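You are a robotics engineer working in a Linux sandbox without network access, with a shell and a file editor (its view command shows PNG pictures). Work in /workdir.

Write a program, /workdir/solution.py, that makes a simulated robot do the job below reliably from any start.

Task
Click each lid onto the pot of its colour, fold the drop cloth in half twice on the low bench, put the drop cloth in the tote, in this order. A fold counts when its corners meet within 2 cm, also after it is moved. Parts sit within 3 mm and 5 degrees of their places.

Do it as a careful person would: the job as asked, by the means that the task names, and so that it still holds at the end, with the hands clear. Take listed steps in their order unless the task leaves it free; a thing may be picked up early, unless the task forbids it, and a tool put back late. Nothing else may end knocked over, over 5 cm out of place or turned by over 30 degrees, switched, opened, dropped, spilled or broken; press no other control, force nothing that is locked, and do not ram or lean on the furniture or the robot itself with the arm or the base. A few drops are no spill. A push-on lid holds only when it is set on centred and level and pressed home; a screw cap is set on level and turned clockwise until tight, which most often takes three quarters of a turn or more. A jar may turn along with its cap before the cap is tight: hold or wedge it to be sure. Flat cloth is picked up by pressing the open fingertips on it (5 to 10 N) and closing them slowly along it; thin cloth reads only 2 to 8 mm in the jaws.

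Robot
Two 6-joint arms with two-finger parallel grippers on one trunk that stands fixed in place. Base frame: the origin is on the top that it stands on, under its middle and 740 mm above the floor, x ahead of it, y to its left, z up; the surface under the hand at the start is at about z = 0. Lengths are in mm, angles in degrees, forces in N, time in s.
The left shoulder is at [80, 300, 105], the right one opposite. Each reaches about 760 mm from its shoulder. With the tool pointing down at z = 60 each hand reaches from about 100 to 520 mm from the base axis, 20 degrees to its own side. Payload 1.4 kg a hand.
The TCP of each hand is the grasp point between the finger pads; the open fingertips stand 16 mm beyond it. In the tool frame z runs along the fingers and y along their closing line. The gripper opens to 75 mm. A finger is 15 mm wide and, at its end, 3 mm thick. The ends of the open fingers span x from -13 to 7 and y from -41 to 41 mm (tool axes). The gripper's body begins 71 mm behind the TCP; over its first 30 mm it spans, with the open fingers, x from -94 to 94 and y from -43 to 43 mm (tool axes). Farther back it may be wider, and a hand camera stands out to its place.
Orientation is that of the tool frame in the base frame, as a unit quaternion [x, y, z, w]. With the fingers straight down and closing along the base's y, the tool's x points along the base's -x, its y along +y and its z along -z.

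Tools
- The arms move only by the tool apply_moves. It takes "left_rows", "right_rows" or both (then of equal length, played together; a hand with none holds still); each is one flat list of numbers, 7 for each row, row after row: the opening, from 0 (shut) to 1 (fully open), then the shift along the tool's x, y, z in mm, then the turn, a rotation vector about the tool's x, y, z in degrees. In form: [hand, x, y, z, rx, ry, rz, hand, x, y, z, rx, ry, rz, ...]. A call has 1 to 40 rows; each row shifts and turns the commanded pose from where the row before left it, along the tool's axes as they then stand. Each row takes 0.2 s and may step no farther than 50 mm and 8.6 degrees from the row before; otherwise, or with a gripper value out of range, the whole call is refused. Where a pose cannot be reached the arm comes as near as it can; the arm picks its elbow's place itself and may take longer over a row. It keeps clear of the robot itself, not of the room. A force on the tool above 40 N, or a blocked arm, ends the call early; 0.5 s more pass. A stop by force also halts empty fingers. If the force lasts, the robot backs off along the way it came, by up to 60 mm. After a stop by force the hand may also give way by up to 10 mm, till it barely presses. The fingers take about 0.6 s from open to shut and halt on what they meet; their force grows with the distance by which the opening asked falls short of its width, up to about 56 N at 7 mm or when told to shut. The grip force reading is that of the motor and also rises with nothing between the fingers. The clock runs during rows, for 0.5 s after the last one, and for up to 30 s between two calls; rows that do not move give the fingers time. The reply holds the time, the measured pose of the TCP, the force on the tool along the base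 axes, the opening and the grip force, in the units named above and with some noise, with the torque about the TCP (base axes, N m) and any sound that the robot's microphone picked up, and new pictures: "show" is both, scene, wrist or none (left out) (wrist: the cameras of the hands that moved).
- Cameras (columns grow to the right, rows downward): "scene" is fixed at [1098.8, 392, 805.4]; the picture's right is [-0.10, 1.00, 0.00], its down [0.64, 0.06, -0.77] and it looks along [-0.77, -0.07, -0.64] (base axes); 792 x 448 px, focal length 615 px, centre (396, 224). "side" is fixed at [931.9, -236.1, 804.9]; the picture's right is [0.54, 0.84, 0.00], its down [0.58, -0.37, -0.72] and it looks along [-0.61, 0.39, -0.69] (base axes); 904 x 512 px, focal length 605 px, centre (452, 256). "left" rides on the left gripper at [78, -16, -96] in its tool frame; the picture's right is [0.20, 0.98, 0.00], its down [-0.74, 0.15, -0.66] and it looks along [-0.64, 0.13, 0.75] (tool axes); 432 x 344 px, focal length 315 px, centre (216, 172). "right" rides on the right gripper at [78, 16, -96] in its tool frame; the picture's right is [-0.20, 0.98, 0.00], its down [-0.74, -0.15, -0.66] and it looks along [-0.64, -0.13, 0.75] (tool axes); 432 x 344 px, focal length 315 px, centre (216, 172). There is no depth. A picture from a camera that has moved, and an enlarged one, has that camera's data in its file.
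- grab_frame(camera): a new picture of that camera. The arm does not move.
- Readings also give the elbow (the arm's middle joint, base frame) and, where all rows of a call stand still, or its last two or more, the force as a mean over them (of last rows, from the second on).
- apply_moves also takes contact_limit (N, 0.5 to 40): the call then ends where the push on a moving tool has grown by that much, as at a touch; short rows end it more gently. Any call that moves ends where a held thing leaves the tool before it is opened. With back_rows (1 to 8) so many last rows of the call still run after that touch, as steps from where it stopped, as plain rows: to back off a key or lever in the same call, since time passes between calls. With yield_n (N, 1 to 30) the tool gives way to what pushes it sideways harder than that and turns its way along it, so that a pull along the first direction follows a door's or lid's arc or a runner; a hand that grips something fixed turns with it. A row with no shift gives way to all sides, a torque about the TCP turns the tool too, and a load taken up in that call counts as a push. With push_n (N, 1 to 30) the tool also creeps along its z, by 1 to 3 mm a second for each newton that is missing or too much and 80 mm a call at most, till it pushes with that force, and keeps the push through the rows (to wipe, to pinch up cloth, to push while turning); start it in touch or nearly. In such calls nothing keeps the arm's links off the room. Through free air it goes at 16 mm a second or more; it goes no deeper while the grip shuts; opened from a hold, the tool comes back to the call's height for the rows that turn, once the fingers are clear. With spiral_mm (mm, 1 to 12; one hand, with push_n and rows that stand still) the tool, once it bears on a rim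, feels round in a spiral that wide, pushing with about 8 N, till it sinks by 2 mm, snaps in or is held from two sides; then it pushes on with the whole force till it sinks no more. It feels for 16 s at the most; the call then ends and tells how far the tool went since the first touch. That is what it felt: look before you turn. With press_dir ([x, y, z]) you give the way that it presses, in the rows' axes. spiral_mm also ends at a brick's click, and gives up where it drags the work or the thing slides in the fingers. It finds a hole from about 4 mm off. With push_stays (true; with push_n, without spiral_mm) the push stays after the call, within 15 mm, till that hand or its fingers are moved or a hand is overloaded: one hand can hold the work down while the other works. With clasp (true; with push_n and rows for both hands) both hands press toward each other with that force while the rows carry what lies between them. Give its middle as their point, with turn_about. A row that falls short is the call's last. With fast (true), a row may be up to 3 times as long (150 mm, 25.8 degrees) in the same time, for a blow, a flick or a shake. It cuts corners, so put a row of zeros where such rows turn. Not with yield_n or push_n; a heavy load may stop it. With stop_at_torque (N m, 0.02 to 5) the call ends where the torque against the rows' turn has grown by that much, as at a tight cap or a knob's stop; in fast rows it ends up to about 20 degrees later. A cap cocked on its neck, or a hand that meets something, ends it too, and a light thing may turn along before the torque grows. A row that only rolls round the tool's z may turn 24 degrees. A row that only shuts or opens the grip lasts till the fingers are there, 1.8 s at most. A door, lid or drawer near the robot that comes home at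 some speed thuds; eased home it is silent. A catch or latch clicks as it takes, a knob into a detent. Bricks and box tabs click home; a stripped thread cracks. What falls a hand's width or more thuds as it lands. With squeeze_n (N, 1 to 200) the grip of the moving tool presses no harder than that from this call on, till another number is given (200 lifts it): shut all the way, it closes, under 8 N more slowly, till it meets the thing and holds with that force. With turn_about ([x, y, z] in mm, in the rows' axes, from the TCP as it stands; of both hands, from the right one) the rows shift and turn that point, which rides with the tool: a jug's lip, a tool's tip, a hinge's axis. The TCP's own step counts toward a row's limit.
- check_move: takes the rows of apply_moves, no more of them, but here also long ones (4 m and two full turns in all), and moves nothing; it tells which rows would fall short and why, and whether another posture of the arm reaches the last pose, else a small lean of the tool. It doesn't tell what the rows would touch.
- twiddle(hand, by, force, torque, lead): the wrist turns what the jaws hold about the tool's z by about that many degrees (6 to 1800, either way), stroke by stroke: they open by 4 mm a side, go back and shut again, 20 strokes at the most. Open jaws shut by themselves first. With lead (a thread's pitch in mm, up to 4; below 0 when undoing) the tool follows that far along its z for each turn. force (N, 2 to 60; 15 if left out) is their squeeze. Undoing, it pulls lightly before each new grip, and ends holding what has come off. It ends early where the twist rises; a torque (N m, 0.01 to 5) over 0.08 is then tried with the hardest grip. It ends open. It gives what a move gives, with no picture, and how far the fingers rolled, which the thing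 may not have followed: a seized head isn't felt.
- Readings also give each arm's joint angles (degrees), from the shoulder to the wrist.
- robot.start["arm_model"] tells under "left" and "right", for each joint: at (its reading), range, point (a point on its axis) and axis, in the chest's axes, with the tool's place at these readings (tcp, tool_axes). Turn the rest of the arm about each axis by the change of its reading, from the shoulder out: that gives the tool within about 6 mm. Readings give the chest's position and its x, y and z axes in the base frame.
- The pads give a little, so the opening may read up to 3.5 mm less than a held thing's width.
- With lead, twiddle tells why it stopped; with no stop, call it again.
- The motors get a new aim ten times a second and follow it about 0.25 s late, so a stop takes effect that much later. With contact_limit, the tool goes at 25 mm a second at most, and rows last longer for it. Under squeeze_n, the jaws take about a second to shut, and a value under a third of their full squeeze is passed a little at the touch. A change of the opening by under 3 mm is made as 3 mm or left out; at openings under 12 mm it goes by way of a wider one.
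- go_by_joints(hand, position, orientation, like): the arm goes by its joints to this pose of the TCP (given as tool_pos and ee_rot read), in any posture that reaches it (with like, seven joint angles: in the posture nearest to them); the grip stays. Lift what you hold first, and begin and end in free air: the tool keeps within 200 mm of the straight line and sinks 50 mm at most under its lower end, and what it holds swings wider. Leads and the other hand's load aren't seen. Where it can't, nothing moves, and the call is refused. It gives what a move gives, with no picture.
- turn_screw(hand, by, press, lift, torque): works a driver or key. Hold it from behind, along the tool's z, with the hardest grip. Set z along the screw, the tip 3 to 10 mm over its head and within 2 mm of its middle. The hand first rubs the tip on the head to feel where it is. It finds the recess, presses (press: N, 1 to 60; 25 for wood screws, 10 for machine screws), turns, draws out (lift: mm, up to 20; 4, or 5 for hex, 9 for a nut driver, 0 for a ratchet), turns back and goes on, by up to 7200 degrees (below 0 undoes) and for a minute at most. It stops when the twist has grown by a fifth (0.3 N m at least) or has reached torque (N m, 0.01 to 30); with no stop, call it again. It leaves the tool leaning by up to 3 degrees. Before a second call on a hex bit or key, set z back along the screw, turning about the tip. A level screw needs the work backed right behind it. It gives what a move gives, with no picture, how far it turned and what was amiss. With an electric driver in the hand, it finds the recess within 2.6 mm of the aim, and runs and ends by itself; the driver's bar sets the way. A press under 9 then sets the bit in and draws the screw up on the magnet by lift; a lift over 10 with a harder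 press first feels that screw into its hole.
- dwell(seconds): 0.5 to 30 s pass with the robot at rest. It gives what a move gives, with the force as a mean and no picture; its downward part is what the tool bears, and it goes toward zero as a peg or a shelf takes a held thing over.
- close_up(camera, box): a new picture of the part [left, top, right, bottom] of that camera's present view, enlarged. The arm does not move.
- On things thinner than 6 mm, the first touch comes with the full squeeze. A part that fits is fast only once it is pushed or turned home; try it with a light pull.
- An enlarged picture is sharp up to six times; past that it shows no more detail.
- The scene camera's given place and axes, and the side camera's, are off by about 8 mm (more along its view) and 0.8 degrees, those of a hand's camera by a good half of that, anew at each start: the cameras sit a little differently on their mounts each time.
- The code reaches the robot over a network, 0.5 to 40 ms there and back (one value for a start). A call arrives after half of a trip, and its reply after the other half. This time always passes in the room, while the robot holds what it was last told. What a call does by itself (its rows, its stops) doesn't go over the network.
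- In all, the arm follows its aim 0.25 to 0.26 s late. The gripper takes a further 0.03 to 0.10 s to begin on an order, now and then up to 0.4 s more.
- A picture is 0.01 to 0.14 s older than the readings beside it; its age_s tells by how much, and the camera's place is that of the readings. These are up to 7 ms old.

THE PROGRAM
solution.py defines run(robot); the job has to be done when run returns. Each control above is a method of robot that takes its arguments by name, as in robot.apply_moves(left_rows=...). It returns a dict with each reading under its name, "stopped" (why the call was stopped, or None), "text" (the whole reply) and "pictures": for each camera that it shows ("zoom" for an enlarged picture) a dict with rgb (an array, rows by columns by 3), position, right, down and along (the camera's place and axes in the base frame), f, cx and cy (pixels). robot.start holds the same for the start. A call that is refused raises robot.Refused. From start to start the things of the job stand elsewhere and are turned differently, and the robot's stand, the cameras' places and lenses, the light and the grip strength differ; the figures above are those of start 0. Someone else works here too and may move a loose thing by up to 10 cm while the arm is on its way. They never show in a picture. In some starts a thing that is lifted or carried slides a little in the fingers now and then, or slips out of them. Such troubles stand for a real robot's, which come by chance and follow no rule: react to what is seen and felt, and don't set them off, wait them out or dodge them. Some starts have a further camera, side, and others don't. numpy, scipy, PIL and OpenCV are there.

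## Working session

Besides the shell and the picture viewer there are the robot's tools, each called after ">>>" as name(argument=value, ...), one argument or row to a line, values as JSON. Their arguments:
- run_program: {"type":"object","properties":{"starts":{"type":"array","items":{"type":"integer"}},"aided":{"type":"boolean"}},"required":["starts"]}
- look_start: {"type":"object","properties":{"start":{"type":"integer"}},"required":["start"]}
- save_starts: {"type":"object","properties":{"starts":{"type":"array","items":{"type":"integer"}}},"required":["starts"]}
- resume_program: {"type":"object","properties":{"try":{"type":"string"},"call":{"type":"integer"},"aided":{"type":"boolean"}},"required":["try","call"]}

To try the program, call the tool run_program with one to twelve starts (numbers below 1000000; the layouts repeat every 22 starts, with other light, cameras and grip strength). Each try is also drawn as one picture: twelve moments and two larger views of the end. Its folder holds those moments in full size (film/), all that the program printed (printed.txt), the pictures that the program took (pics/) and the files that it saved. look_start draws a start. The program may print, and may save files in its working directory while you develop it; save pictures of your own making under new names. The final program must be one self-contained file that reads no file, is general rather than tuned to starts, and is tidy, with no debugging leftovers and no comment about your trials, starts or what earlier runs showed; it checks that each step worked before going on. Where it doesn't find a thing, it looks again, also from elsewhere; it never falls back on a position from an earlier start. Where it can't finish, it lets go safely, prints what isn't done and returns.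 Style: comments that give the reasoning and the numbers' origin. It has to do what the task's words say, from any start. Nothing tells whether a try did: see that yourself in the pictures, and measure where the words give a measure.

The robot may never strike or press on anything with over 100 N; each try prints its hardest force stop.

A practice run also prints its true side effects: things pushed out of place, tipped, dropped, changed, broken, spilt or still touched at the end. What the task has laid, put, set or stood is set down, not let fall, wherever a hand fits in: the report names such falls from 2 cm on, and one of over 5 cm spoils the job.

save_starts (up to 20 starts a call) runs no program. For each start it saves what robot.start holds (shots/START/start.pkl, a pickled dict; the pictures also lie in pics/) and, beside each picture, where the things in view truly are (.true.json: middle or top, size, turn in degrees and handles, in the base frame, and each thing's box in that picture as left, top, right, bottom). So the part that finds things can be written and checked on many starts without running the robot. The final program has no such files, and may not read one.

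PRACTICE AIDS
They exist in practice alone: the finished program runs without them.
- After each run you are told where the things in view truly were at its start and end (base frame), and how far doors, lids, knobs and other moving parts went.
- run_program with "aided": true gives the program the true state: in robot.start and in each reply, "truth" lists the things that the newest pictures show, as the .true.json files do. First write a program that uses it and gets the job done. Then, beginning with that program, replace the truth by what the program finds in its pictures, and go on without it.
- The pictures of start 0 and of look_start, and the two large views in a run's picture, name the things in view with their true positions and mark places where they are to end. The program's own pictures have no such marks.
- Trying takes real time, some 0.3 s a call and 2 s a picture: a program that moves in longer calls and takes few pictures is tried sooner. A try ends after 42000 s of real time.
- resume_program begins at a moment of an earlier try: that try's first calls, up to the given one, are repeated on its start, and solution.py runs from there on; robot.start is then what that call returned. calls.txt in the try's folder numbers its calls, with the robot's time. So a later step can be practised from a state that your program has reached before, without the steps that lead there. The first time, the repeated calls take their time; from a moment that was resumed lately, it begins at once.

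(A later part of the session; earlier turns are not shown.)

View /workdir/view/a.png

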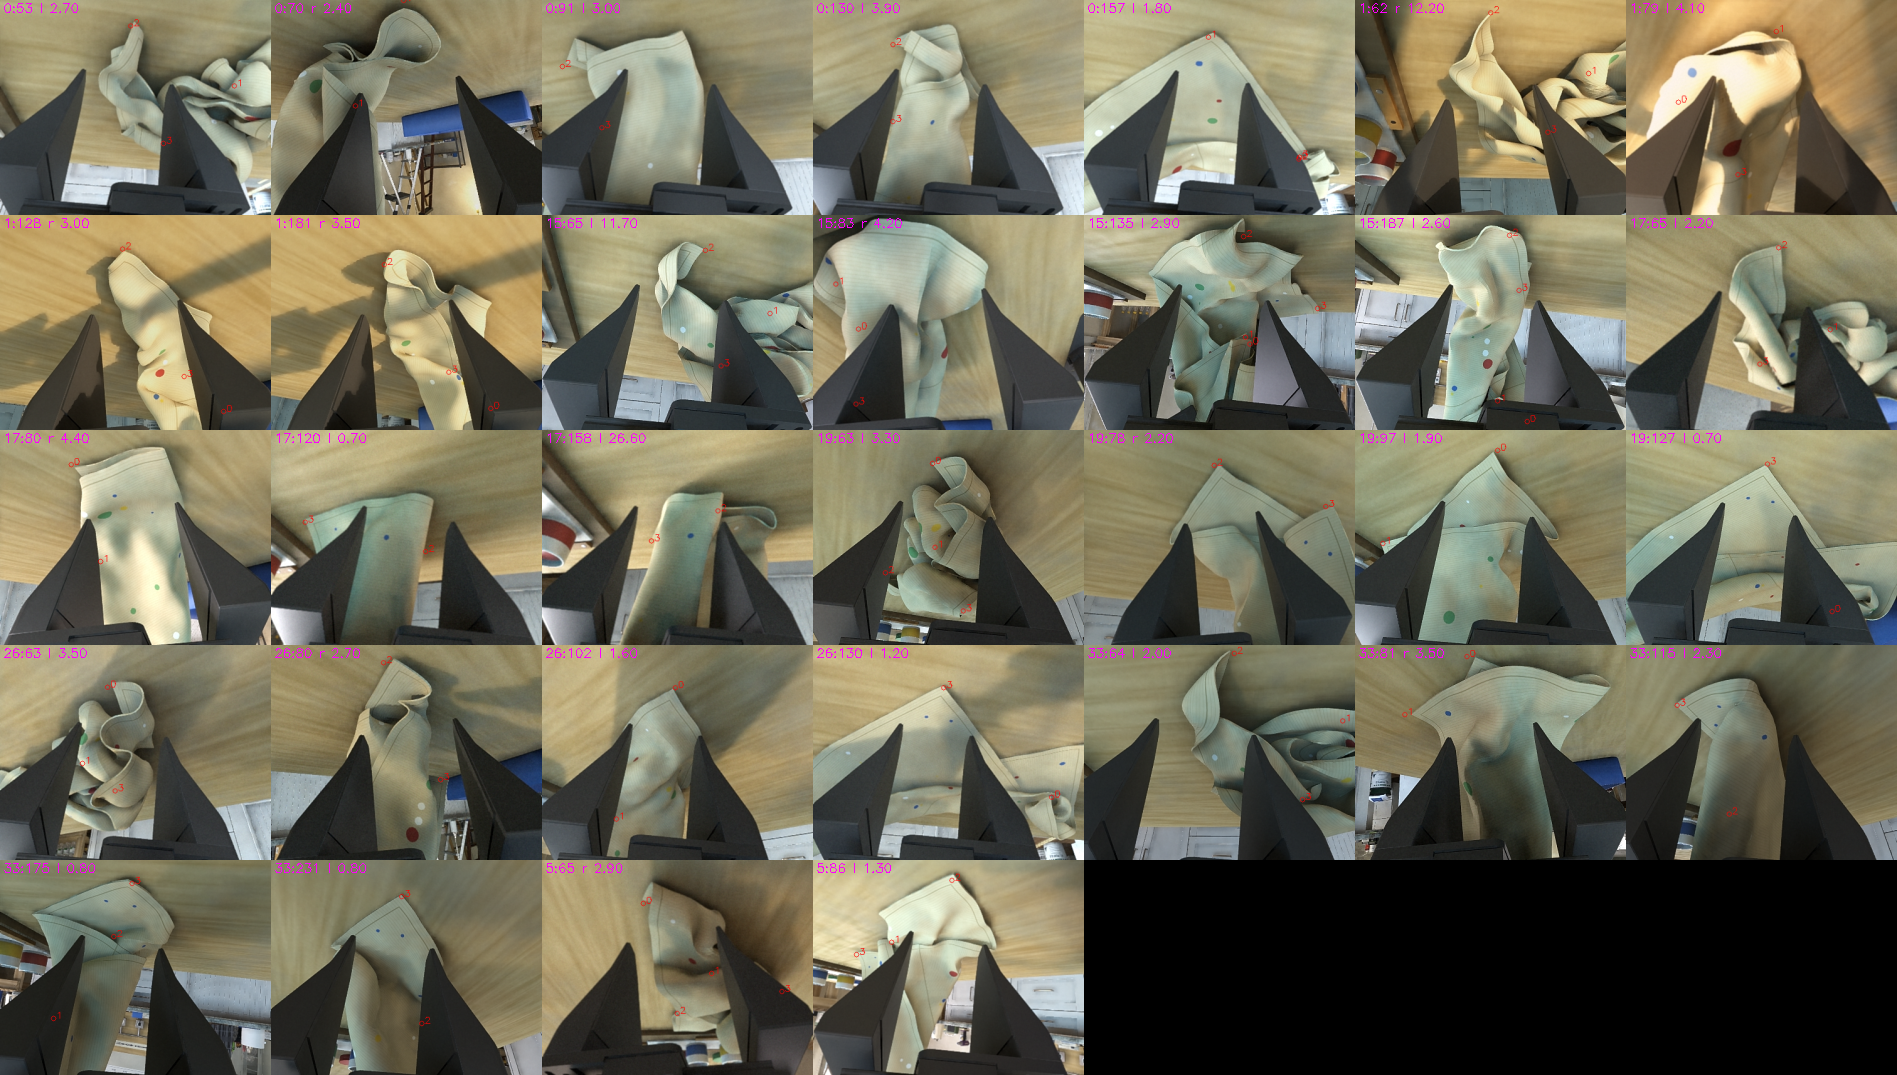

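```bash
cd /workdir && cat src/b_motion.py && grep -n "def \|^class " src/a_core.py src/d_survey.py && sed -n '/def park/,/^    def /p;/def fixed_shots/,/^    def /p' src/d_survey.py src/c_sight.py
```

```text
# ----------------------------------------------------------------------------
# Moving the arms
# ----------------------------------------------------------------------------

ROW_SHIFT, ROW_TURN = 49.0, 8.4 * DEG  # just under what apply_moves allows


def joint_line(q0, q1):
    steps = int(np.abs(q1 - q0).max() / (1.5 * DEG)) + 2
    return np.linspace(q0, q1, steps)


def pose_line(pose0, pose1, steps=None):
    """Places and tool axes on the straight way between two poses."""
    (p0, r0), (p1, r1) = pose0, pose1
    rotvec = to_rotvec(r0.T @ r1)
    steps = steps or int(max(norm(p1 - p0) / 5, norm(rotvec) / (1.5 * DEG))) + 2
    t = np.linspace(0, 1, steps)[:, None]
    return p0 + (p1 - p0) * t, r0 @ from_rotvec(rotvec * t)


def box_distance(points, centre, yaw, half):
    local = np.abs((points - centre) @ turn(2, yaw)) - half
    return norm(np.maximum(local, 0)) + np.minimum(local.max(-1), 0)


def post_distance(points, centre, radius, top):
    """Distance to an upright cylinder that stands on the bench."""
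    out = norm(points[..., :2] - centre[:2]) - radius
    up = points[..., 2] - top
    return np.hypot(np.maximum(out, 0), np.maximum(up, 0)) + np.minimum(np.maximum(out, up), 0)


class Mover:
    """Plays paths of true joint angles, and knows what the arms may run into."""

    def __init__(self, robot):
        self.robot = robot
        self.reply = robot.start
        self.left, self.right = Arm("left", robot.start), Arm("right", robot.start)
        self.arms = (self.left, self.right)
        self.things = []  # each has a method distance(points)
        self.sounds = ""

    def other(self, arm):
        return self.right if arm is self.left else self.left

    # -- clearance ------------------------------------------------------------

    def clearance(self, arm, q, opening=None, ignore=(), touch=0.0):
        """The arm's least gap to the things, the bench and the robot's fixed parts. The
        fingertips' gap to the bench counts as wider by touch."""
        q = np.nan_to_num(q)
        centres, radii = arm.bulk(q, opening)
        gap = centres[..., 2] + touch * (radii < 6)
        for thing in self.things:
            if thing not in ignore:
                gap = np.minimum(gap, thing.distance(centres))
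        # The trunk is a post on a foot. A higher bench with bottles stands behind it. The
        # radii include the 25 mm or so by which check_move keeps off the robot's own parts.
        origin = np.zeros(3)
        gap = np.minimum(gap, post_distance(centres, origin, 85, 115))
        gap = np.minimum(gap, post_distance(centres, origin, 50, 1500))
        gap = np.minimum(gap, centres[..., 0] + 140)
        gap = np.minimum(gap, post_distance(centres, self.other(arm).base, 75, 170))
        own = post_distance(centres[..., LINK_SPHERES:, :], arm.base, 78, 170)
        upper = norm(centres[..., LINK_SPHERES:, None, :] - centres[..., None, 1:4, :])
        own = np.minimum(own, upper.min(-1) - 62)
        # The two spheres at the shoulder never leave the arm's own foot.
        return np.minimum((gap - radii)[..., 2:].min(-1), (own - radii[LINK_SPHERES:]).min(-1))

    def gap_between(self, arm, q, q_other=None):
        """The least gap between this arm at q and the other one."""
        other = self.other(arm)
        a, ra = arm.bulk(np.nan_to_num(q))
        b, rb = other.bulk(other.q if q_other is None else np.nan_to_num(q_other))
        keep = (ra > 8) | (ra < 2)  # the fingers' middles add nothing here
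        d = norm(a[..., keep, None, :] - b[..., None, keep, :]) - ra[keep, None] - rb[keep]
        return d.min((-1, -2)) - 30  # the robot refuses to bring its arms nearer

    def is_free(self, arm, q, gap=15.0, **options):
        q = np.asarray(q)
        free = np.atleast_1d(arm.room_in_joints(q) > 2.5 * DEG)
        q = np.atleast_2d(q)
        if free.any():
            free[free] = self.clearance(arm, q[free], **options) > gap
        if free.any():
            free[free] = self.gap_between(arm, q[free]) > 15
        return free

    # -- playing rows ---------------------------------------------------------

    def send(self, aims, grips=None, **options):
        """Takes each arm's aims, one a row. False if the robot stopped on the way."""
        count = len(next(iter(aims.values())))
        poses = {arm: arm.forward(np.vstack([arm.aim, aims[arm]])) for arm in aims}
        rows = {arm: [] for arm in aims}
        for k in range(count):
            steps = {arm: (p[k + 1] - p[k], to_rotvec(r[k].T @ r[k + 1]))
                     for arm, (p, r) in poses.items()}
            parts = int(max(max(norm(shift) / ROW_SHIFT, norm(rotvec) / ROW_TURN)
                            for shift, rotvec in steps.values())) + 1
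            for arm, (shift, rotvec) in steps.items():
                if grips and arm in grips:
                    arm.grip = float(np.clip(grips[arm][k], 0, 1))
                for i in range(parts):
                    axes = poses[arm][1][k] @ from_rotvec(rotvec * i / parts)
                    rows[arm].append([arm.grip, *(shift @ axes / parts), *(rotvec / parts / DEG)])
        for first in range(0, len(next(iter(rows.values()))), 40):
            self.take(self.robot.apply_moves(**{
                arm.name + "_rows": np.round(rows[arm][first:first + 40], 4).ravel().tolist()
                for arm in rows}, **options))
            if self.reply["stopped"] or "out of reach" in self.reply["text"]:
                for arm in aims:
                    self.reset_aim(arm)
                return False
        for arm in aims:
            arm.aim = np.array(aims[arm][-1])
        return True

    def reset_aim(self, arm):
        """After a stop the robot's own aim is unknown. Going to where the hand is sets it."""
        try:
            self.take(self.robot.go_by_joints(
                hand=arm.name, position=self.reply[arm.name + "_tool_pos"],
                orientation=self.reply[arm.name + "_ee_rot"]))
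        except self.robot.Refused:
            pass
        arm.aim, arm.lead = arm.reading.copy(), np.zeros(6)

    def take(self, reply):
        self.reply = reply
        self.sounds += " ".join(line for line in reply["text"].split("\n") if "heard" in line)
        for arm in self.arms:
            arm.read(reply)

    def follow(self, paths, speed=180.0, rest=0):
        """Plays paths of true joint angles (of equal length) together, at this speed of
        the TCP in mm/s, easing in and out. Each joint's aim leads by its friction."""
        cost = 0
        for arm, path in paths.items():
            if arm.room_in_joints(path).min() < min(arm.room_in_joints(arm.q), 0) - 0.5 * DEG:
                raise Trouble(f"the {arm.name} arm cannot reach")
            place, tool = arm.forward(path)
            angle = norm(to_rotvec(np.swapaxes(tool[:-1], 1, 2) @ tool[1:]))
            angle = np.maximum(angle, np.abs(np.diff(path, axis=0)).max(1) / 1.5)
            cost = np.maximum(cost, np.maximum(norm(np.diff(place, axis=0)) / (0.2 * speed),
                                               angle / (DEG * np.clip(speed / 25, 3, 7.5))))
        cost = np.r_[0, np.cumsum(cost + 1e-9)]
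        count = int(cost[-1] + 2.5)
        pace = np.minimum(1, np.minimum(np.arange(1, count + 1) / 2, np.arange(count, 0, -1) / 3))
        marks = np.cumsum(pace) / pace.sum() * cost[-1]
        aims = {}
        for arm, path in paths.items():
            wanted = arm.read_angles(np.stack([np.interp(marks, cost, j) for j in path.T], 1))
            trail = arm.friction(wanted)
            trail[:, 0] += BACKLASH
            now = arm.reading - [arm.slack, 0, 0, 0, 0, 0]
            # What friction does not explain of the present lag is sag; it holds nearby.
            sag = np.clip(arm.aim - arm.reading - arm.lead, -1.5 * DEG, 1.5 * DEG)
            leads = []
            for step, most in zip(np.diff(np.vstack([now, wanted]), axis=0), trail):
                # The lead builds up over the first half degree of a joint's travel.
                arm.lead = np.clip(arm.lead + 4 * step, -most, most)
                arm.slack = np.clip(arm.slack + 4 * step[0], -BACKLASH, BACKLASH)
                leads.append(arm.lead)
            fade = np.exp(-norm(wanted - now) / (40 * DEG))[:, None]
            aims[arm] = np.clip(wanted + leads + sag * fade, arm.low, arm.high)
            aims[arm] = np.vstack([aims[arm]] + [aims[arm][-1]] * rest)
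        return self.send(aims)

    def wait(self, arm, rows=2):
        return self.send({arm: [arm.aim] * rows})

    def set_jaws(self, openings, rows=1):
        """Brings the jaws of these arms to these widths in so many rows."""
        grips = {arm: np.linspace(arm.grip, width / JAW, rows + 1)[1:]
                 for arm, width in openings.items()}
        return self.send({arm: [arm.aim] * rows for arm in openings}, grips)

    def straight(self, arm, place, tool=None, speed=120.0, rest=0):
        pose = arm.pose
        line = pose_line(pose, (place, pose[1] if tool is None else tool))
        return self.follow({arm: arm.inverse(*line)}, speed, rest)

    def nudge(self, arm, shift):
        """A small, exact shift of the fingertips by the three big joints. A joint that turns
        back must first wind its spring through the friction; that is done in parts, so that
        it does not overshoot."""
        step = np.linalg.solve(arm.jacobian(arm.q, arm.tip)[:, :3], shift)
        step[np.abs(step) < 0.04 * DEG] = 0
        way, most = np.sign(step), arm.friction(arm.q)[:3] + [BACKLASH, 0, 0]
        wound = way * arm.lead[:3] / most
        lead = np.where(way == 0, arm.lead[:3], way * most * np.clip(wound + 0.25, 0.25, 1))
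        start, before = arm.aim, arm.reading
        aim = start + np.r_[0.9 * step + lead - arm.lead[:3], 0, 0, 0]
        played = self.send({arm: [start + (aim - start) * t for t in (0.5, 0.85, 1, 1)]})
        moved = (arm.reading - before)[:3]
        slack = np.clip(arm.slack + moved[0], -BACKLASH, BACKLASH)
        moved[0] -= slack - arm.slack
        arm.slack = slack
        arm.lead[:3] = np.where(way * moved > 0.05 * DEG, way * most,
                                np.clip(lead + 0.9 * step, -most, most))
        return played

    def settle(self, arm, tip, tolerance=1.5, tries=4):
        for _ in range(tries):
            error = tip - arm.tip
            pushing = norm(self.reply[arm.name + "_force"]) > 12
            if norm(error) < tolerance or pushing or not self.nudge(arm, error):
                break

    def bear(self, arm, force, rest_aim, rows=3):
        """Winds the joints' springs so that the fingertips push with just this force. A
        plain shift of the soft arm into the work would also drag it sideways."""
        aim = rest_aim + arm.jacobian(arm.q, arm.tip).T @ force / STIFFNESS
        return self.send({arm: np.linspace(arm.aim, aim, rows + 1)[1:]})

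    # -- free travel ----------------------------------------------------------

    def route(self, arm, goal):
        """A clear path to the goal: the straight one in the joints, or over postures
        with the hand raised and drawn in."""
        start = arm.q

        def wide_enough(gaps, way):
            """25 mm, or near an end of the way as much as is there."""
            ends = np.minimum(gaps[0] + 0.1 * way, max(gaps[-1], 4) + 0.1 * (way[-1] - way))
            return np.all(gaps > np.minimum(25, ends - 4))

        def raised(q, shoulder, elbow):
            pitch = min(-8 * DEG, q[1:4].sum() - (shoulder + elbow) * DEG)
            return np.r_[q[0], shoulder * DEG, elbow * DEG, pitch, 0.5 * q[4], q[5]]

        def lifted(q, by):
            return q - np.array([0, by, by, -by / 2, 0, 0]) * DEG

        options = [[]]
        for by in (6, 12, 20):
            options += [[lifted((start + goal) / 2, by)], [lifted(start, by), lifted(goal, by)]]
        for posture in ((0, -15), (-20, 0), (-35, 15)):
            high = [raised(start, *posture), raised(goal, *posture)]
            options += [high, [lifted(start, 8), *high, lifted(goal, 8)]]
        for vias in options:
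            stops = [start, *(np.clip(v, arm.low + 6 * DEG, arm.high - 6 * DEG) for v in vias), goal]
            path = np.vstack([joint_line(a, b) for a, b in zip(stops, stops[1:])])
            way = np.r_[0, np.cumsum(norm(np.diff(arm.forward(path)[0], axis=0)))]
            if (wide_enough(self.clearance(arm, path), way)
                    and wide_enough(self.gap_between(arm, path), way)):
                return path
        return None

    def travel(self, arm, goal, speed=240.0, rest=0):
        for _ in range(2):
            path = self.route(arm, goal)
            if path is None:
                raise Trouble(f"no clear way for the {arm.name} arm")
            if self.follow({arm: path}, speed, rest):
                return
        raise Trouble(f"the {arm.name} arm was stopped: {self.reply['stopped']}")
src/a_core.py:18:class Trouble(Exception):
src/a_core.py:22:def unit(v):
src/a_core.py:27:def norm(v):
src/a_core.py:31:def turn(axis, angle):
src/a_core.py:43:def from_rotvec(v):
src/a_core.py:47:def to_rotvec(m):
src/a_core.py:51:def heading(v):
src/a_core.py:56:def along(angle):
src/a_core.py:62:def wrap(angle):
src/a_core.py:66:def at_height(p, z):
src/a_core.py:71:def tool_axes(yaw, lean=0.0, swing=0.0):
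src/a_core.py:77:def grid(*axes):
src/a_core.py:81:def box_corners(centre, half):
src/a_core.py:86:class Unknown:
src/a_core.py:89:    def __init__(self, give, expected=0.0):
src/a_core.py:95:class View:
src/a_core.py:98:    def __init__(self, picture):
src/a_core.py:107:    def pixel(self, points):
src/a_core.py:111:    def ray(self, pixels):
src/a_core.py:115:    def on_level(self, pixels, z):
src/a_core.py:119:    def shows(self, points, border=2):
src/a_core.py:123:    def sample(self, image, points):
src/a_core.py:128:    def mm_per_pixel(self, point):
src/a_core.py:149:class Arm:
src/a_core.py:150:    def __init__(self, name, reply):
src/a_core.py:174:    def drift(self):
src/a_core.py:178:    def base(self):
src/a_core.py:181:    def read(self, reply):
src/a_core.py:188:    def chain(self, q):
src/a_core.py:207:    def forward(self, q):
src/a_core.py:211:    def inverse(self, place, tool, clip=False):
src/a_core.py:231:    def for_tip(self, tip, tool):
src/a_core.py:234:    def true_angles(self, reading):
src/a_core.py:238:    def read_angles(self, q):
src/a_core.py:243:    def q(self):
src/a_core.py:248:    def pose(self):
src/a_core.py:252:    def tip(self):
src/a_core.py:256:    def room_in_joints(self, q):
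src/a_core.py:262:    def friction(self, q):
src/a_core.py:270:    def jacobian(self, q, point):
src/a_core.py:274:    def hand_bulk(self, opening):
src/a_core.py:289:    def bulk(self, q, opening=None):
src/d_survey.py:12:class Clutter:
src/d_survey.py:16:    def distance(points):
src/d_survey.py:20:class Fingers:
src/d_survey.py:23:    def __init__(self, shot):
src/d_survey.py:27:    def place(self):
src/d_survey.py:31:    def axes(self):
src/d_survey.py:35:    def twists(self):
src/d_survey.py:41:def sight_fingers(shots):
src/d_survey.py:66:def densest(shots, colours, size):
src/d_survey.py:78:def square_round(centre, half, step, z):
src/d_survey.py:83:def quality(sightings):
src/d_survey.py:93:def trace(shots, body, known, reach):
src/d_survey.py:101:def seek(shots, colour, kind, places, known):
src/d_survey.py:128:def seek_tote(shot, around):
src/d_survey.py:139:class Surveyor(Mover):
src/d_survey.py:140:    def __init__(self, robot):
src/d_survey.py:153:    def bodies(self):
src/d_survey.py:159:    def fixed_shots(self, points=None):
src/d_survey.py:176:    def hand_shot(self, arm):
src/d_survey.py:182:    def blocked(self, arm, q, points):
src/d_survey.py:193:    def park(self, points, arms=None):
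src/d_survey.py:211:    def refit(self, rounds=3):
src/d_survey.py:216:    def align(self, shot, reach, others=()):
src/d_survey.py:235:    def discover(self, shots, around, span=260):
src/d_survey.py:249:    def add_shot(self, shot, reach, around):
src/d_survey.py:258:    def viewpoints(self, arm, targets, count):
src/d_survey.py:284:    def calibrate(self, arm, board):
src/d_survey.py:304:    def rematch(self, shots):
src/d_survey.py:312:    def find_lids(self, shots):
src/d_survey.py:324:    def survey(self):
src/d_survey.py:359:    def board_pose(self):
src/d_survey.py:369:    def look_again(self, arm):
    def fixed_shots(self, points=None):
        """A picture from each fixed camera, enlarged to these points if any are given."""
        shots = []
        for name, wide in self.wide.items():
            if points is None:
                picture = self.robot.grab_frame(camera=name)["pictures"][name]
            else:
                wide.update()
                pixels = wide.pixel(points)
                low, high = np.maximum(pixels.min(0), 0), np.minimum(pixels.max(0), wide.size)
                if np.any(high - low < 20):
                    continue
                box = [int(v) for v in (*low, *high)]
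                picture = self.robot.close_up(camera=name, box=box)["pictures"]["zoom"]
            shots.append(FixedShot(picture, wide.errors, self.arms))
        return shots

    def hand_shot(self, arm):
    def park(self, points, arms=None):
        """Draws the arms in, out of the fixed cameras' way to these points."""
        for arm in arms or self.arms:
            yaws, postures = grid(np.arange(0, 121, 15) * arm.side, np.arange(3))
            q = np.c_[yaws, np.array([[-32, 12, -10], [-12, -8, -10], [15, -20, -10]])[postures],
                      0 * yaws, 0 * yaws] * DEG
            q = np.vstack([arm.q, q[self.is_free(arm, q)]])
            cost = self.blocked(arm, q, points) + 0.012 * norm(q - arm.q)
            cost += (arm.forward(q)[0][:, 2] < 135) | (q[:, 0] * arm.side < -5 * DEG)
            for k in np.argsort(cost)[:6]:
                if k == 0:
                    break
                path = self.route(arm, q[k])
                if path is not None and self.follow({arm: path}, 260):
                    break

    # -- calibration ----------------------------------------------------------

    def refit(self, rounds=3):
```

```bash
cd /workdir && git add -A src dev/*.py exp build.py >/dev/null 2>&1; git -c user.name=me -c user.email=me@x commit -qm "before fresh-grip spreading"; python3 - <<'EOF'
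import re
p='src/h_spread.py';s=open(p).read()
a=s.index('    # -- taking hold and letting go')
s=s[:a]+'''    # -- taking hold and letting go -------------------------------------------

    def pinch(self, arm, corner, inset=20, layers=1, **options):
        """Scoops a corner up: the fingertips stand on the bench to both sides of it."""
        opening = 2 * inset + 17
        place = corner.place + inset * along(corner.inward)
        tool = self.plan_touch(arm, place, corner.inward, opening=opening, **options)
        self.set_jaws({arm: opening}, 2)
        self.travel(arm, arm.for_tip(place + 42 * UP, tool))
        chart = self.chart(self.hand_shot(arm), corner.place, 80, 0.75)
        seen = [c for c in chart.corners(corner.place, 30, corner.inward, 40 * DEG)
                if c.flat or c.square and layers > 1]
        seen = seen[0] if seen else self.find_end(chart, corner.place, corner.inward, 30)
        note('pinch', arm.name, corner, '->', seen, 'yaw', yaw_of(tool) / DEG, 'lean', np.arccos(-tool[2, 2]) / DEG)
        if not seen:
            raise Trouble("the cloth is not where it was")
        if seen.square or not corner.square:
            corner = seen
        self.squeeze_on(arm, corner.place + inset * along(corner.inward), tool)
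        arm.hold = Hold(arm, corner)
        if arm.opening < 0.6:  # empty jaws read 0, a single layer about 1.5 mm
            self.let_go([arm])
            raise Trouble("the fingers missed the cloth")

    def let_go(self, arms):
        self.set_jaws({arm: 45 for arm in arms})
        for arm in arms:
            arm.hold = None
        self.carry({arm: [arm.tip + 15 * UP, at_height(arm.tip, max(arm.tip[2] + 20, 110))]
                    for arm in arms}, speed=120)

    def put_down(self):
        """Lowers whatever is held onto free bench, one hand after the other."""
        for arm in sorted(self.arms, key=lambda arm: arm is self.near):
            if arm.hold and arm.opening > 0.4 and not (arm.tip[2] < 70 and self.room(arm.tip) > 0):
                places = self.frames(np.zeros(1)).origin
                cost = (norm(places - at_height(arm.tip, 0)) / 40
                        + shortfall(self.room(places), 60 + arm.tip[2] / 4, 20) / 8)
                for up in (50, min(arm.tip[2], 450)):
                    cost += self.strain_aloft(arm, places + up * UP)
                if self.other(arm).hold:
                    cost += shortfall(norm((places - self.other(arm).tip)[:, :2]), 280, 0) / 10
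                place = places[cost.argmin()]
                self.carry({arm: [at_height(place, arm.tip[2]), place + 50 * UP]})
            if arm.hold:
                self.let_go([arm])

    # -- the cloth as it lies ---------------------------------------------------

    def find_cloth(self):
        """The places on the bench that the cloth covers."""
        field = square_round(self.middle, 300, 60, 0)
        self.among([Layer(100)], lambda: self.park(field[self.room(field) > 0]))
        shots = self.fixed_shots(box_corners(self.middle + 30 * UP, [300, 400, 30]))
        places = cloth_places([self.chart(shot, self.middle, 440, 3) for shot in shots])
        centre = places.mean(0) if len(places) > 200 else self.middle
        radial = heading(centre - self.near.base)
        self.set_jaws({self.near: JAW})
        shots += [self.look_at(self.near, centre, radial + off * DEG, [Layer(100)], 460)
                  for off in (-60, 60)]
        return cloth_places([self.chart(shot, centre, 340, 2.5) for shot in shots])

    def take_any_end(self):
        """The near hand takes a flat corner, or else a thin end that sticks out: that is
        likely a single layer close to a corner."""
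        arm, places = self.near, self.find_cloth()
        if len(places) < 400:
            raise Trouble("the cloth is not in sight")
        options = []
        for way in RING:
            end = outermost(places, way)
            place = end.place + 20 * along(end.inward)
            cost = ((norm(places - end.place) < 70).sum() / 40
                    - norm(end.place - places.mean(0)) / 20 + shortfall(self.room(place), 40, 15)
                    + self.strain_at_bench(arm, place, end.inward, 45, True, 60)[0][0] / 4)
            options.append((cost, end))
        ends = []
        for cost, end in sorted(options, key=lambda option: option[0]):
            if cost < np.inf and len(ends) < 4 and all(norm(end.place - e.place) > 90 for e in ends):
                shot = self.look_at(arm, end.place, heading(end.place - arm.base), [Layer(100)], 300)
                end = self.find_end(self.chart(shot, end.place, 110, 1), end.place, end.inward, 45) or end
                note('end', end, cost)
                if end.flat and self.reaches(arm, end):
                    return self.pinch(arm, end, spread=45, both_ways=True)
                ends.append(end)
        if not ends:
            raise Trouble("the cloth lies out of reach")
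        self.pinch(arm, ends[0], spread=45, both_ways=True)

    def reaches(self, arm, corner):
        place = corner.place + 20 * along(corner.inward)
        return self.strain_at_bench(arm, place, corner.inward, 45, True, 57)[0][0] < np.inf

    def find_end(self, chart, near, inward, reach):
        """The cloth's end that points against this heading: a flat corner, or just its tip."""
        places = cloth_places([chart])
        places = places[norm(places - near) < reach + 35]
        if len(places) * chart.step ** 2 < 300:
            return None
        tip = outermost(places, -along(inward))
        flat = [c for c in chart.corners(tip.place, 60, inward, 80 * DEG) if c.flat]
        return flat[0] if flat else tip

    # -- the tail: the lowest point of hanging cloth is at or near a corner -----

    def plan_tail(self, length):
        holder, taker = self.near, self.far

        def lying(f):
            return sum(shortfall(self.room(f(ahead)), 80, least) for ahead, least
                       in ((-60, 10), (0, 45), (150, -20))) / 10

        def holding(f):
            return (self.strain_aloft(holder, f(-70, 0, length + 20))
                    + self.strain_aloft(holder, f(240, 0, length - 190))
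                    + np.abs(wrap(f.yaw - heading(f(0) - taker.base))) / (15 * DEG)
                    + shortfall(-norm(f(0) - at_height(taker.base, 0)), -480, -580) / 10)

        def taking(f):
            return sum(self.strain_at_bench(taker, f(ahead), f.yaw)[0] for ahead in (-30, 60)) / 2

        return cheapest(self.frames(np.arange(-90, 91, 15)), lying, holding, taking)

    def take_tail(self):
        """Hangs the cloth from the near hand and drags its tail onto the bench for the far
        one. Gives about how much cloth is between them."""
        holder, taker = self.near, self.far
        length = DIAGONAL - 40 if holder.hold.neat else 480 if holder.opening < 3.3 else 380
        for _ in range(3):
            frame = self.plan_tail(length)
            self.among(self.drapes(100), lambda: self.park(frame(0)[None], [taker]))
            self.carry({holder: [holder.tip + 50 * UP, frame(-70, 0, min(length + 100, 590)),
                                 frame(-70, 0, length + 20)]}, speed=220, rest=3)
            self.carry({holder: [frame(90, 0, length - 75), frame(240, 0, length - 190)]}, speed=130)
            end = self.find_tail(taker, frame)
            # A tail that has not touched the bench shows beyond the hand, or not at all.
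            ahead = (end.place - frame(0)) @ along(frame.yaw) if end else 170
            length = np.clip(length - min(ahead, 170), 280, DIAGONAL)
            note('tail', frame(0), end, 'ahead', ahead, 'length', length)
            if ahead < 110 and self.reaches(taker, end):
                self.pinch(taker, end, spread=45)
                return length
        raise Trouble("the cloth's tail is not to be had")

    def find_tail(self, arm, frame):
        self.set_jaws({arm: JAW})
        end, place = None, frame(0)
        for _ in range(3):
            shot = self.look_at(arm, place, frame.yaw, self.drapes(60), 300)
            end = self.find_end(self.chart(shot, place, 190), place, frame.yaw, 150)
            if not end or not 50 < norm(end.place - place) or (end.place - frame(0)) @ along(frame.yaw) > 150:
                break
            place = end.place
        return end

    # -- two hands ------------------------------------------------------------

    def stretch(self, up, least):
        """Takes the hands apart in the air till the cloth holds them back. Gives their distance."""
        far, near = self.far, self.near
        # Midway between the arms, and far enough ahead for both to be at ease.
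        frame = Frames(np.array([340.0, near.side * (250 - least) / 3, 0]), 0.0, near.side)
        self.carry({far: [far.tip + 45 * UP, frame(0, 0, up)],
                    near: [near.tip + 45 * UP, frame(0, least, up)]}, speed=200, rest=1)
        span = norm(near.tip - far.tip)
        while span < DIAGONAL:
            self.carry({near: [near.tip + frame(0, 24) - frame(0)]}, speed=90, rest=1)
            gain, span = norm(near.tip - far.tip) - span, norm(near.tip - far.tip)
            note('span', span, gain, self.reply['left_force'], self.reply['right_force'])
            if gain < 13:
                break
        return span

    def plan_flap(self, taker, holds, rest, back):
        """The origin is where the flap's corner comes to lie."""
        def lying(f):
            return sum(shortfall(self.room(f(*at)), wanted, least) for at, wanted, least in (
                ((-50, 0), 70, 25), ((0, 0), 90, 45), ((120, -80), 40, -10), ((40, 200), 40, -50),
                (rest, 45, 10))) / 8

        def holding(f):
            return sum(self.strain_aloft(arm, f(ahead, across, up + rise))
                       for arm, (across, up) in holds.items() for ahead, rise in ((-60, 50), (200, -150)))

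        def taking(f):
            return sum(self.strain_at_bench(taker, f(*at), f.yaw - f.side * 10 * DEG, 30, back)[0]
                       for at in ((-30, 0), (30, 30), (30, -50))) / 3

        frames = self.frames(np.arange(-40, 41, 10) + 180 * back)
        frames.side *= -1 if back else 1
        return cheapest(frames, lying, holding, taking)

    def take_flap(self, taker, span, tilt, back):
        """Between two distant places the cloth hangs in flaps, which lie down flat when dragged.
        One hand lets go and takes the corner that a short edge joins to the far hand."""
        far, near = self.far, self.near
        # Under the diagonal that corner hangs 187 mm across and 272 mm down; under a long
        # edge it hangs there too, if that edge is tilted by 35 degrees.
        swing = min(tilt + np.arcsin(min(1, (LONG - 15) / span)) * 0 + 0, 35 * DEG) if back else 35 * DEG
        holds = {far: SHORT * np.array([-np.sin(swing), np.cos(swing)])}
        holds[near] = holds[far] + (span - 15) * np.array([np.cos(tilt), np.sin(tilt)])
        rest = (185, 0.55 * holds[taker][0])
        frame = self.plan_flap(taker, holds, rest, back)
        for stops, speed in ((((-60, 50),), 200), (((70, -35), (200, -150)), 130)):
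            self.carry({arm: [frame(ahead, across, up + rise) for ahead, rise in stops]
                        for arm, (across, up) in holds.items()}, speed=speed, rest=2)
        keep(self, self.fixed_shots()[-1], 'flaps')
        self.carry({taker: [frame(*rest, taker.tip[2] - 20), frame(*rest, 50)]})
        self.let_go([taker])
        self.set_jaws({taker: JAW})
        least, most = (SHORT - 100, SHORT + 15) if back else (SHORT, DIAGONAL)
        for place in (frame(0), frame(50, -70), frame(-20, 90)):
            shot = self.look_at(taker, place, heading(place - taker.base), self.drapes(70), 300)
            corners = self.chart(shot, place, 170).corners(place, 150, frame.yaw, 72 * DEG)
            note('flaps', place, [(c, int(norm(c.place - self.other(taker).tip))) for c in corners])
            for corner in corners:
                if (corner.flat and least < norm(corner.place - self.other(taker).tip) < most
                        and self.reaches(taker, corner)):
                    return self.pinch(taker, corner, spread=45, both_ways=True)
        raise Trouble("no corner of the cloth lies flat")
'''
s=s.replace('''        swing = min(tilt + np.arcsin(min(1, (LONG - 15) / span)) * 0 + 0, 35 * DEG) if back else 35 * DEG
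''','''        opposite = np.arcsin(min(1, (LONG - 25) / span)) if back else 55 * DEG
        tilt = np.clip(opposite - 55 * DEG, 0, 25 * DEG)
        swing = 90 * DEG - opposite + tilt
''').replace("def take_flap(self, taker, span, tilt, back)","def take_flap(self, taker, span, back)")
open(p,'w').write(s)

p='src/i_fold.py';s=open(p).read()
s=s.replace('''    def plan_fold(self, width, length, next_pinches):
        """next_pinches: (arm, ahead, across, bisector) of what follows the fold."""''','''    def plan_fold(self, width, length, next_pinches, yaws=(0, 0)):
        """next_pinches: (arm, ahead, across, bisector) of what follows the fold."""''')
s=s.replace('''self.inward(arm, f) + arm.hold.yaw)[0]
                       for arm, across in ends.items() for ahead in (-10, 30)) / 2''','''self.inward(arm, f) + yaw)[0]
                       for (arm, across), yaw in zip(ends.items(), yaws) for ahead in (-10, 30)) / 2''')
s=s.replace('''    def lay_lower_half(self, frame, width, span, hang):
        wishes = {arm: self.plan_touch(arm, frame(10, across), self.inward(arm, frame) + arm.hold.yaw, alone=True)
                  for arm, across in ((self.far, 10), (self.near, width - 10))}
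''','''    def lay_lower_half(self, frame, width, span, hang, wishes=None):
''')
s=s.replace('''        self.lay_lower_half(frame, width, span, hang)
        keep''','''        wishes = {arm: self.plan_touch(arm, frame(10, across), self.inward(arm, frame) + arm.hold.yaw, alone=True)
                  for arm, across in ((self.far, 10), (self.near, width - 10))}
        self.lay_lower_half(frame, width, span, hang, wishes)
        keep''')
s=s.replace('''    def find_lower_corners(''','''    def take_lower_edge(self, frame, span):
        """Lays the cloth down, and takes it anew by the corners that hung free."""
        self.lay_lower_half(frame, SHORT, span, LONG - 11)
        keep(self, self.fixed_shots()[-1], 'laid')
        self.carry_edge(frame, SHORT, span - 30, [(270, 130), (240, 55)])
        self.let_go(self.arms)
        self.set_jaws({arm: JAW for arm in self.arms})
        corners = {}
        for arm, across in ((self.far, 0), (self.near, SHORT)):
            inward = self.inward(arm, frame)
            shot = self.look_at(arm, frame(0, across), inward, [Layer(70)])
            found = self.chart(shot, frame(0, across), 130, 1).corners(frame(0, across), 90, inward, 32 * DEG)
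            note('edge', arm.name, frame(0, across), found)
            if not found or not found[0].flat:
                raise Trouble("the cloth's lower edge does not lie flat")
            corners[arm] = found[0]
        for arm, corner in corners.items():
            self.pinch(arm, corner, 17)
        return corners

    def find_lower_corners(''')
open(p,'w').write(s)
EOF
sh mk.sh <<'EOF'
def main(robot):
    m=Folder(robot);m.survey();save(m);far,near=m.far,m.near
    for k in range(4):
        try:
            m.put_down()
            m.take_any_end();see(m,'end')
            L=m.take_tail();see(m,'tail %d'%L)
            span=m.stretch(370,np.clip(L-110,230,450));see(m,'diag %d'%span)
            m.take_flap(far,span,False);see(m,'flap1');save(m,'flap1')
            span=m.stretch(390,min(norm(far.tip-near.tip),420));see(m,'long %d'%span)
            m.take_flap(near,span,True);see(m,'flap2');save(m,'flap2')
            span=m.stretch(500,260);see(m,'short %d'%span)
            f=m.plan_fold(SHORT,LONG,[(near,0,0,45),(far,LONG/2,0,135)]);m.f=f
            m.take_lower_edge(f,span-10);see(m,'edge');save(m,'edge')
            m.fold(f,SHORT,LONG,m.arms)
            for a in m.arms: keep(m,m.hand_shot(a))
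            see(m,'folded');save(m,'folded')
            break
        except Trouble as t: note('TROUBLE',t);see(m,'trouble')
EOF
cat dev/pl.py; grep -n "RING" src/*.py | head -3
```

```text
# planners on saved states
import sys,pickle,glob,time,numpy as np
import lib
np.set_printoptions(precision=0,suppress=True,linewidth=170)
def state(pat,kind,name='state'):
    class U(pickle.Unpickler):
        def persistent_load(s,n): return None if n=='robot' else getattr(lib,n)
    d=U(open(glob.glob('/workdir/runs/%s/%s.pkl'%(pat,name))[0],'rb')).load()
    m=kind.__new__(kind);m.__dict__.update(d);m.__dict__.setdefault('lid_side',np.array([0,-1.,0]));m.things=m.bodies
    return m
if __name__=='__main__':
  for st in (1,5,11,15,16,18,31):
    m=state('035_start%d'%st,lib.Spreader);print(st,m.board_pose[0],m.middle,m.near.name);t=time.time()
    for f in (lambda:m.plan_tail(m.near,m.far,530),lambda:m.plan_tail(m.far,m.near,560),m.plan_flaps):
        try: f()
        except lib.Trouble as e: print(e)
    print(time.time()-t)
src/c_sight.py:11:RING = along(np.linspace(0, 2 * np.pi, 48, endpoint=False))
src/c_sight.py:62:        rim = RING[::4] @ self.axes
src/c_sight.py:155:        ring = RING[chosen]bash: git: command not found
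```

```bash
cd /workdir && sed -i 's/        for way in RING:/        for way in RING[::2]:/' src/h_spread.py && python3 build.py exp/_x.py && mkdir -p bak && cat > dev/pl2.py <<'EOF'
from pl import *
from lib import *
for st in (0,1,5,15,17,19,26,33):
    m=state('038_start%d'%st,lib.Folder);print('==',st,m.board_pose[0],m.tote.place,m.near.name);t=time.time()
    far,near=m.far,m.near
    def flap(taker,span,back):
        opposite = np.arcsin(min(1, (LONG - 25) / span)) if back else 55 * DEG
        tilt = np.clip(opposite - 55 * DEG, 0, 25 * DEG)
        swing = 90 * DEG - opposite + tilt
        holds = {far: SHORT * np.array([-np.sin(swing), np.cos(swing)])}
        holds[near] = holds[far] + (span - 15) * np.array([np.cos(tilt), np.sin(tilt)])
        rest = (185, 0.55 * holds[taker][0])
        return m.plan_flap(taker, holds, rest, back)
    for f in (lambda:m.plan_tail(540),lambda:m.plan_tail(380),lambda:flap(far,540,False),lambda:flap(near,450,True),lambda:m.plan_fold(SHORT,LONG,[(near,0,0,45),(far,LONG/2,0,135)])):
        try: f()
        except lib.Trouble as e: print(e)
    print(time.time()-t)
EOF
cd dev && python3 pl2.py
```

```text
== 0 [366. -34.   0.] [343. 744.   0.] left
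frame [210. 147.   0.] 59.99999999999999 cost 8.726306793994297
frame [210. 147.   0.] 59.99999999999999 cost 7.926306793994296
frame [350. 147.   0.] 10.0 cost 9.739056580856357
frame [430. 167.   0.] 170.0 cost 8.45
frame [210. 167.   0.] -20.0 cost 16.874723254804977
5.918631076812744
== 1 [ 464. -484.    0.] [487. 262.   0.] right
frame [230. -15.   0.] -59.99999999999999 cost 2.898106921296553
frame [210.   5.   0.] -59.99999999999999 cost 2.0797794936128566
frame [350. -55.   0.] 10.0 cost 5.9256363964408525
frame [410. -75.   0.] 210.0 cost 8.45
frame [210. -75.   0.] 40.0 cost 5.233358660049146
8.999934673309326
== 5 [ 462. -485.    0.] [508. 248.   0.] right
frame [270. -42.   0.] -59.99999999999999 cost 2.873958985030326
frame [350.  18.   0.] -45.0 cost 2.064467690609116
frame [350. -62.   0.] 10.0 cost 4.484363846964881
frame [ 410. -102.    0.] 210.0 cost 8.45
frame [230. -42.   0.] 29.999999999999996 cost 5.15
8.932530164718628
== 15 [366. -35.   0.] [415. 687.  -1.] left
frame [250. 160.   0.] 75.0 cost 8.113936807387162
frame [250. 160.   0.] 75.0 cost 7.313936807387163
frame [350. 160.   0.] 10.0 cost 8.478379785502682
frame [390. 140.   0.] 160.0 cost 8.332220911105193
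frame [170. 160.   0.] -20.0 cost 11.408462432591268
5.858583688735962
== 17 [365. -84.   0.] [377. 613.   0.] left
frame [290. 135.   0.] 59.99999999999999 cost 4.383268423694862
frame [290. 135.   0.] 59.99999999999999 cost 3.3832684236948616
frame [330. 155.   0.] 0.0 cost 7.622753516396635
frame [450. 115.   0.] 150.0 cost 8.25
frame [170. 155.   0.] -29.999999999999996 cost 9.14824241227291
5.290407657623291
== 19 [ 364. -184.    0.] [398. 556.  -0.] left
frame [270.  58.   0.] 59.99999999999999 cost 2.8576721745996876
frame [270.  58.   0.] 59.99999999999999 cost 2.0576721745996878
frame [330.  78.   0.] -10.0 cost 5.266533027492574
frame [450. 118.   0.] 150.0 cost 8.45
frame [210.  38.   0.] -20.0 cost 8.856867911476137
5.321305751800537
== 26 [ 412. -135.    0.] [390. 606.  -1.] left
frame [230.  66.   0.] 59.99999999999999 cost 3.303200868768814
frame [210.  26.   0.] 59.99999999999999 cost 2.1384115466281
frame [350. 106.   0.] 0.0 cost 5.711334365165074
frame [450. 126.   0.] 160.0 cost 8.45
frame [190. 126.   0.] -29.999999999999996 cost 4.978143040412094
6.749783277511597
== 33 [ 414. -135.    0.] [384. 647.  -0.] left
frame [230.  69.   0.] 59.99999999999999 cost 3.2538631845932375
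frame [230.  69.   0.] 59.99999999999999 cost 2.4538631845932373
frame [350. 109.   0.] 0.0 cost 5.8940711587494015
frame [430.  69.   0.] 150.0 cost 8.45
frame [190. 129.   0.] -29.999999999999996 cost 5.120121209627416
7.4126386642456055
```

```bash
cd /workdir && python3 - <<'EOF'
from sub import *
sub('src/h_spread.py',"rest = (185, 0.55 * holds[taker][0])","rest = (185, 0.3 * holds[taker][0] + 45 * back)")
sub('src/h_spread.py',"""            return sum(self.strain_aloft(arm, f(ahead, across, up + rise))
                       for arm, (across, up) in holds.items() for ahead, rise in ((-60, 50), (200, -150)))
""","""            return sum(self.strain_aloft(arm, f(ahead, across, up + rise))
                       for arm, (across, up) in holds.items() for ahead, rise in ((-60, 50), (200, -150))
                       ) + shortfall(-norm(f(0) - at_height(taker.base, 0)), -460, -580) / 12
""")
sub('dev/pl2.py',"0.55 * holds[taker][0]","0.3 * holds[taker][0] + 45 * back")
sub('dev/pl2.py',"lambda:m.plan_tail(540),lambda:m.plan_tail(380),","")
sub('dev/pl2.py',",lambda:m.plan_fold(SHORT,LONG,[(near,0,0,45),(far,LONG/2,0,135)])","")
EOF
python3 build.py exp/_x.py; cd dev && python3 pl2.py
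```

```text
== 0 [366. -34.   0.] [343. 744.   0.] left
frame [250. 167.   0.] 0.0 cost 14.067048397942202
frame [430. 167.   0.] 170.0 cost 8.45
2.0071866512298584
== 1 [ 464. -484.    0.] [487. 262.   0.] right
frame [290. -55.   0.] 40.0 cost 5.637752747815871
frame [ 410. -135.    0.] 200.0 cost 8.45
3.3362598419189453
== 5 [ 462. -485.    0.] [508. 248.   0.] right
frame [390. -22.   0.] 10.0 cost 4.238553816464211
frame [ 410. -102.    0.] 210.0 cost 8.45
3.269430637359619
== 15 [366. -35.   0.] [415. 687.  -1.] left
frame [210. 160.   0.] 0.0 cost 11.556725599563265
frame [390. 140.   0.] 160.0 cost 8.332220911105193
2.1246917247772217
== 17 [365. -84.   0.] [377. 613.   0.] left
frame [290. 115.   0.] 0.0 cost 8.169560324962122
frame [470. 135.   0.] 150.0 cost 8.25
1.6510391235351562
== 19 [ 364. -184.    0.] [398. 556.  -0.] left
frame [350.  58.   0.] -10.0 cost 4.4341593929893115
frame [410.  58.   0.] 150.0 cost 8.45
2.0650458335876465
== 26 [ 412. -135.    0.] [390. 606.  -1.] left
frame [250. 126.   0.] -20.0 cost 5.256587276504782
frame [450. 146.   0.] 160.0 cost 8.45
2.5628840923309326
== 33 [ 414. -135.    0.] [384. 647.  -0.] left
frame [310.  89.   0.] -10.0 cost 5.24621002288912
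frame [410.  69.   0.] 150.0 cost 8.45
2.8007781505584717
```

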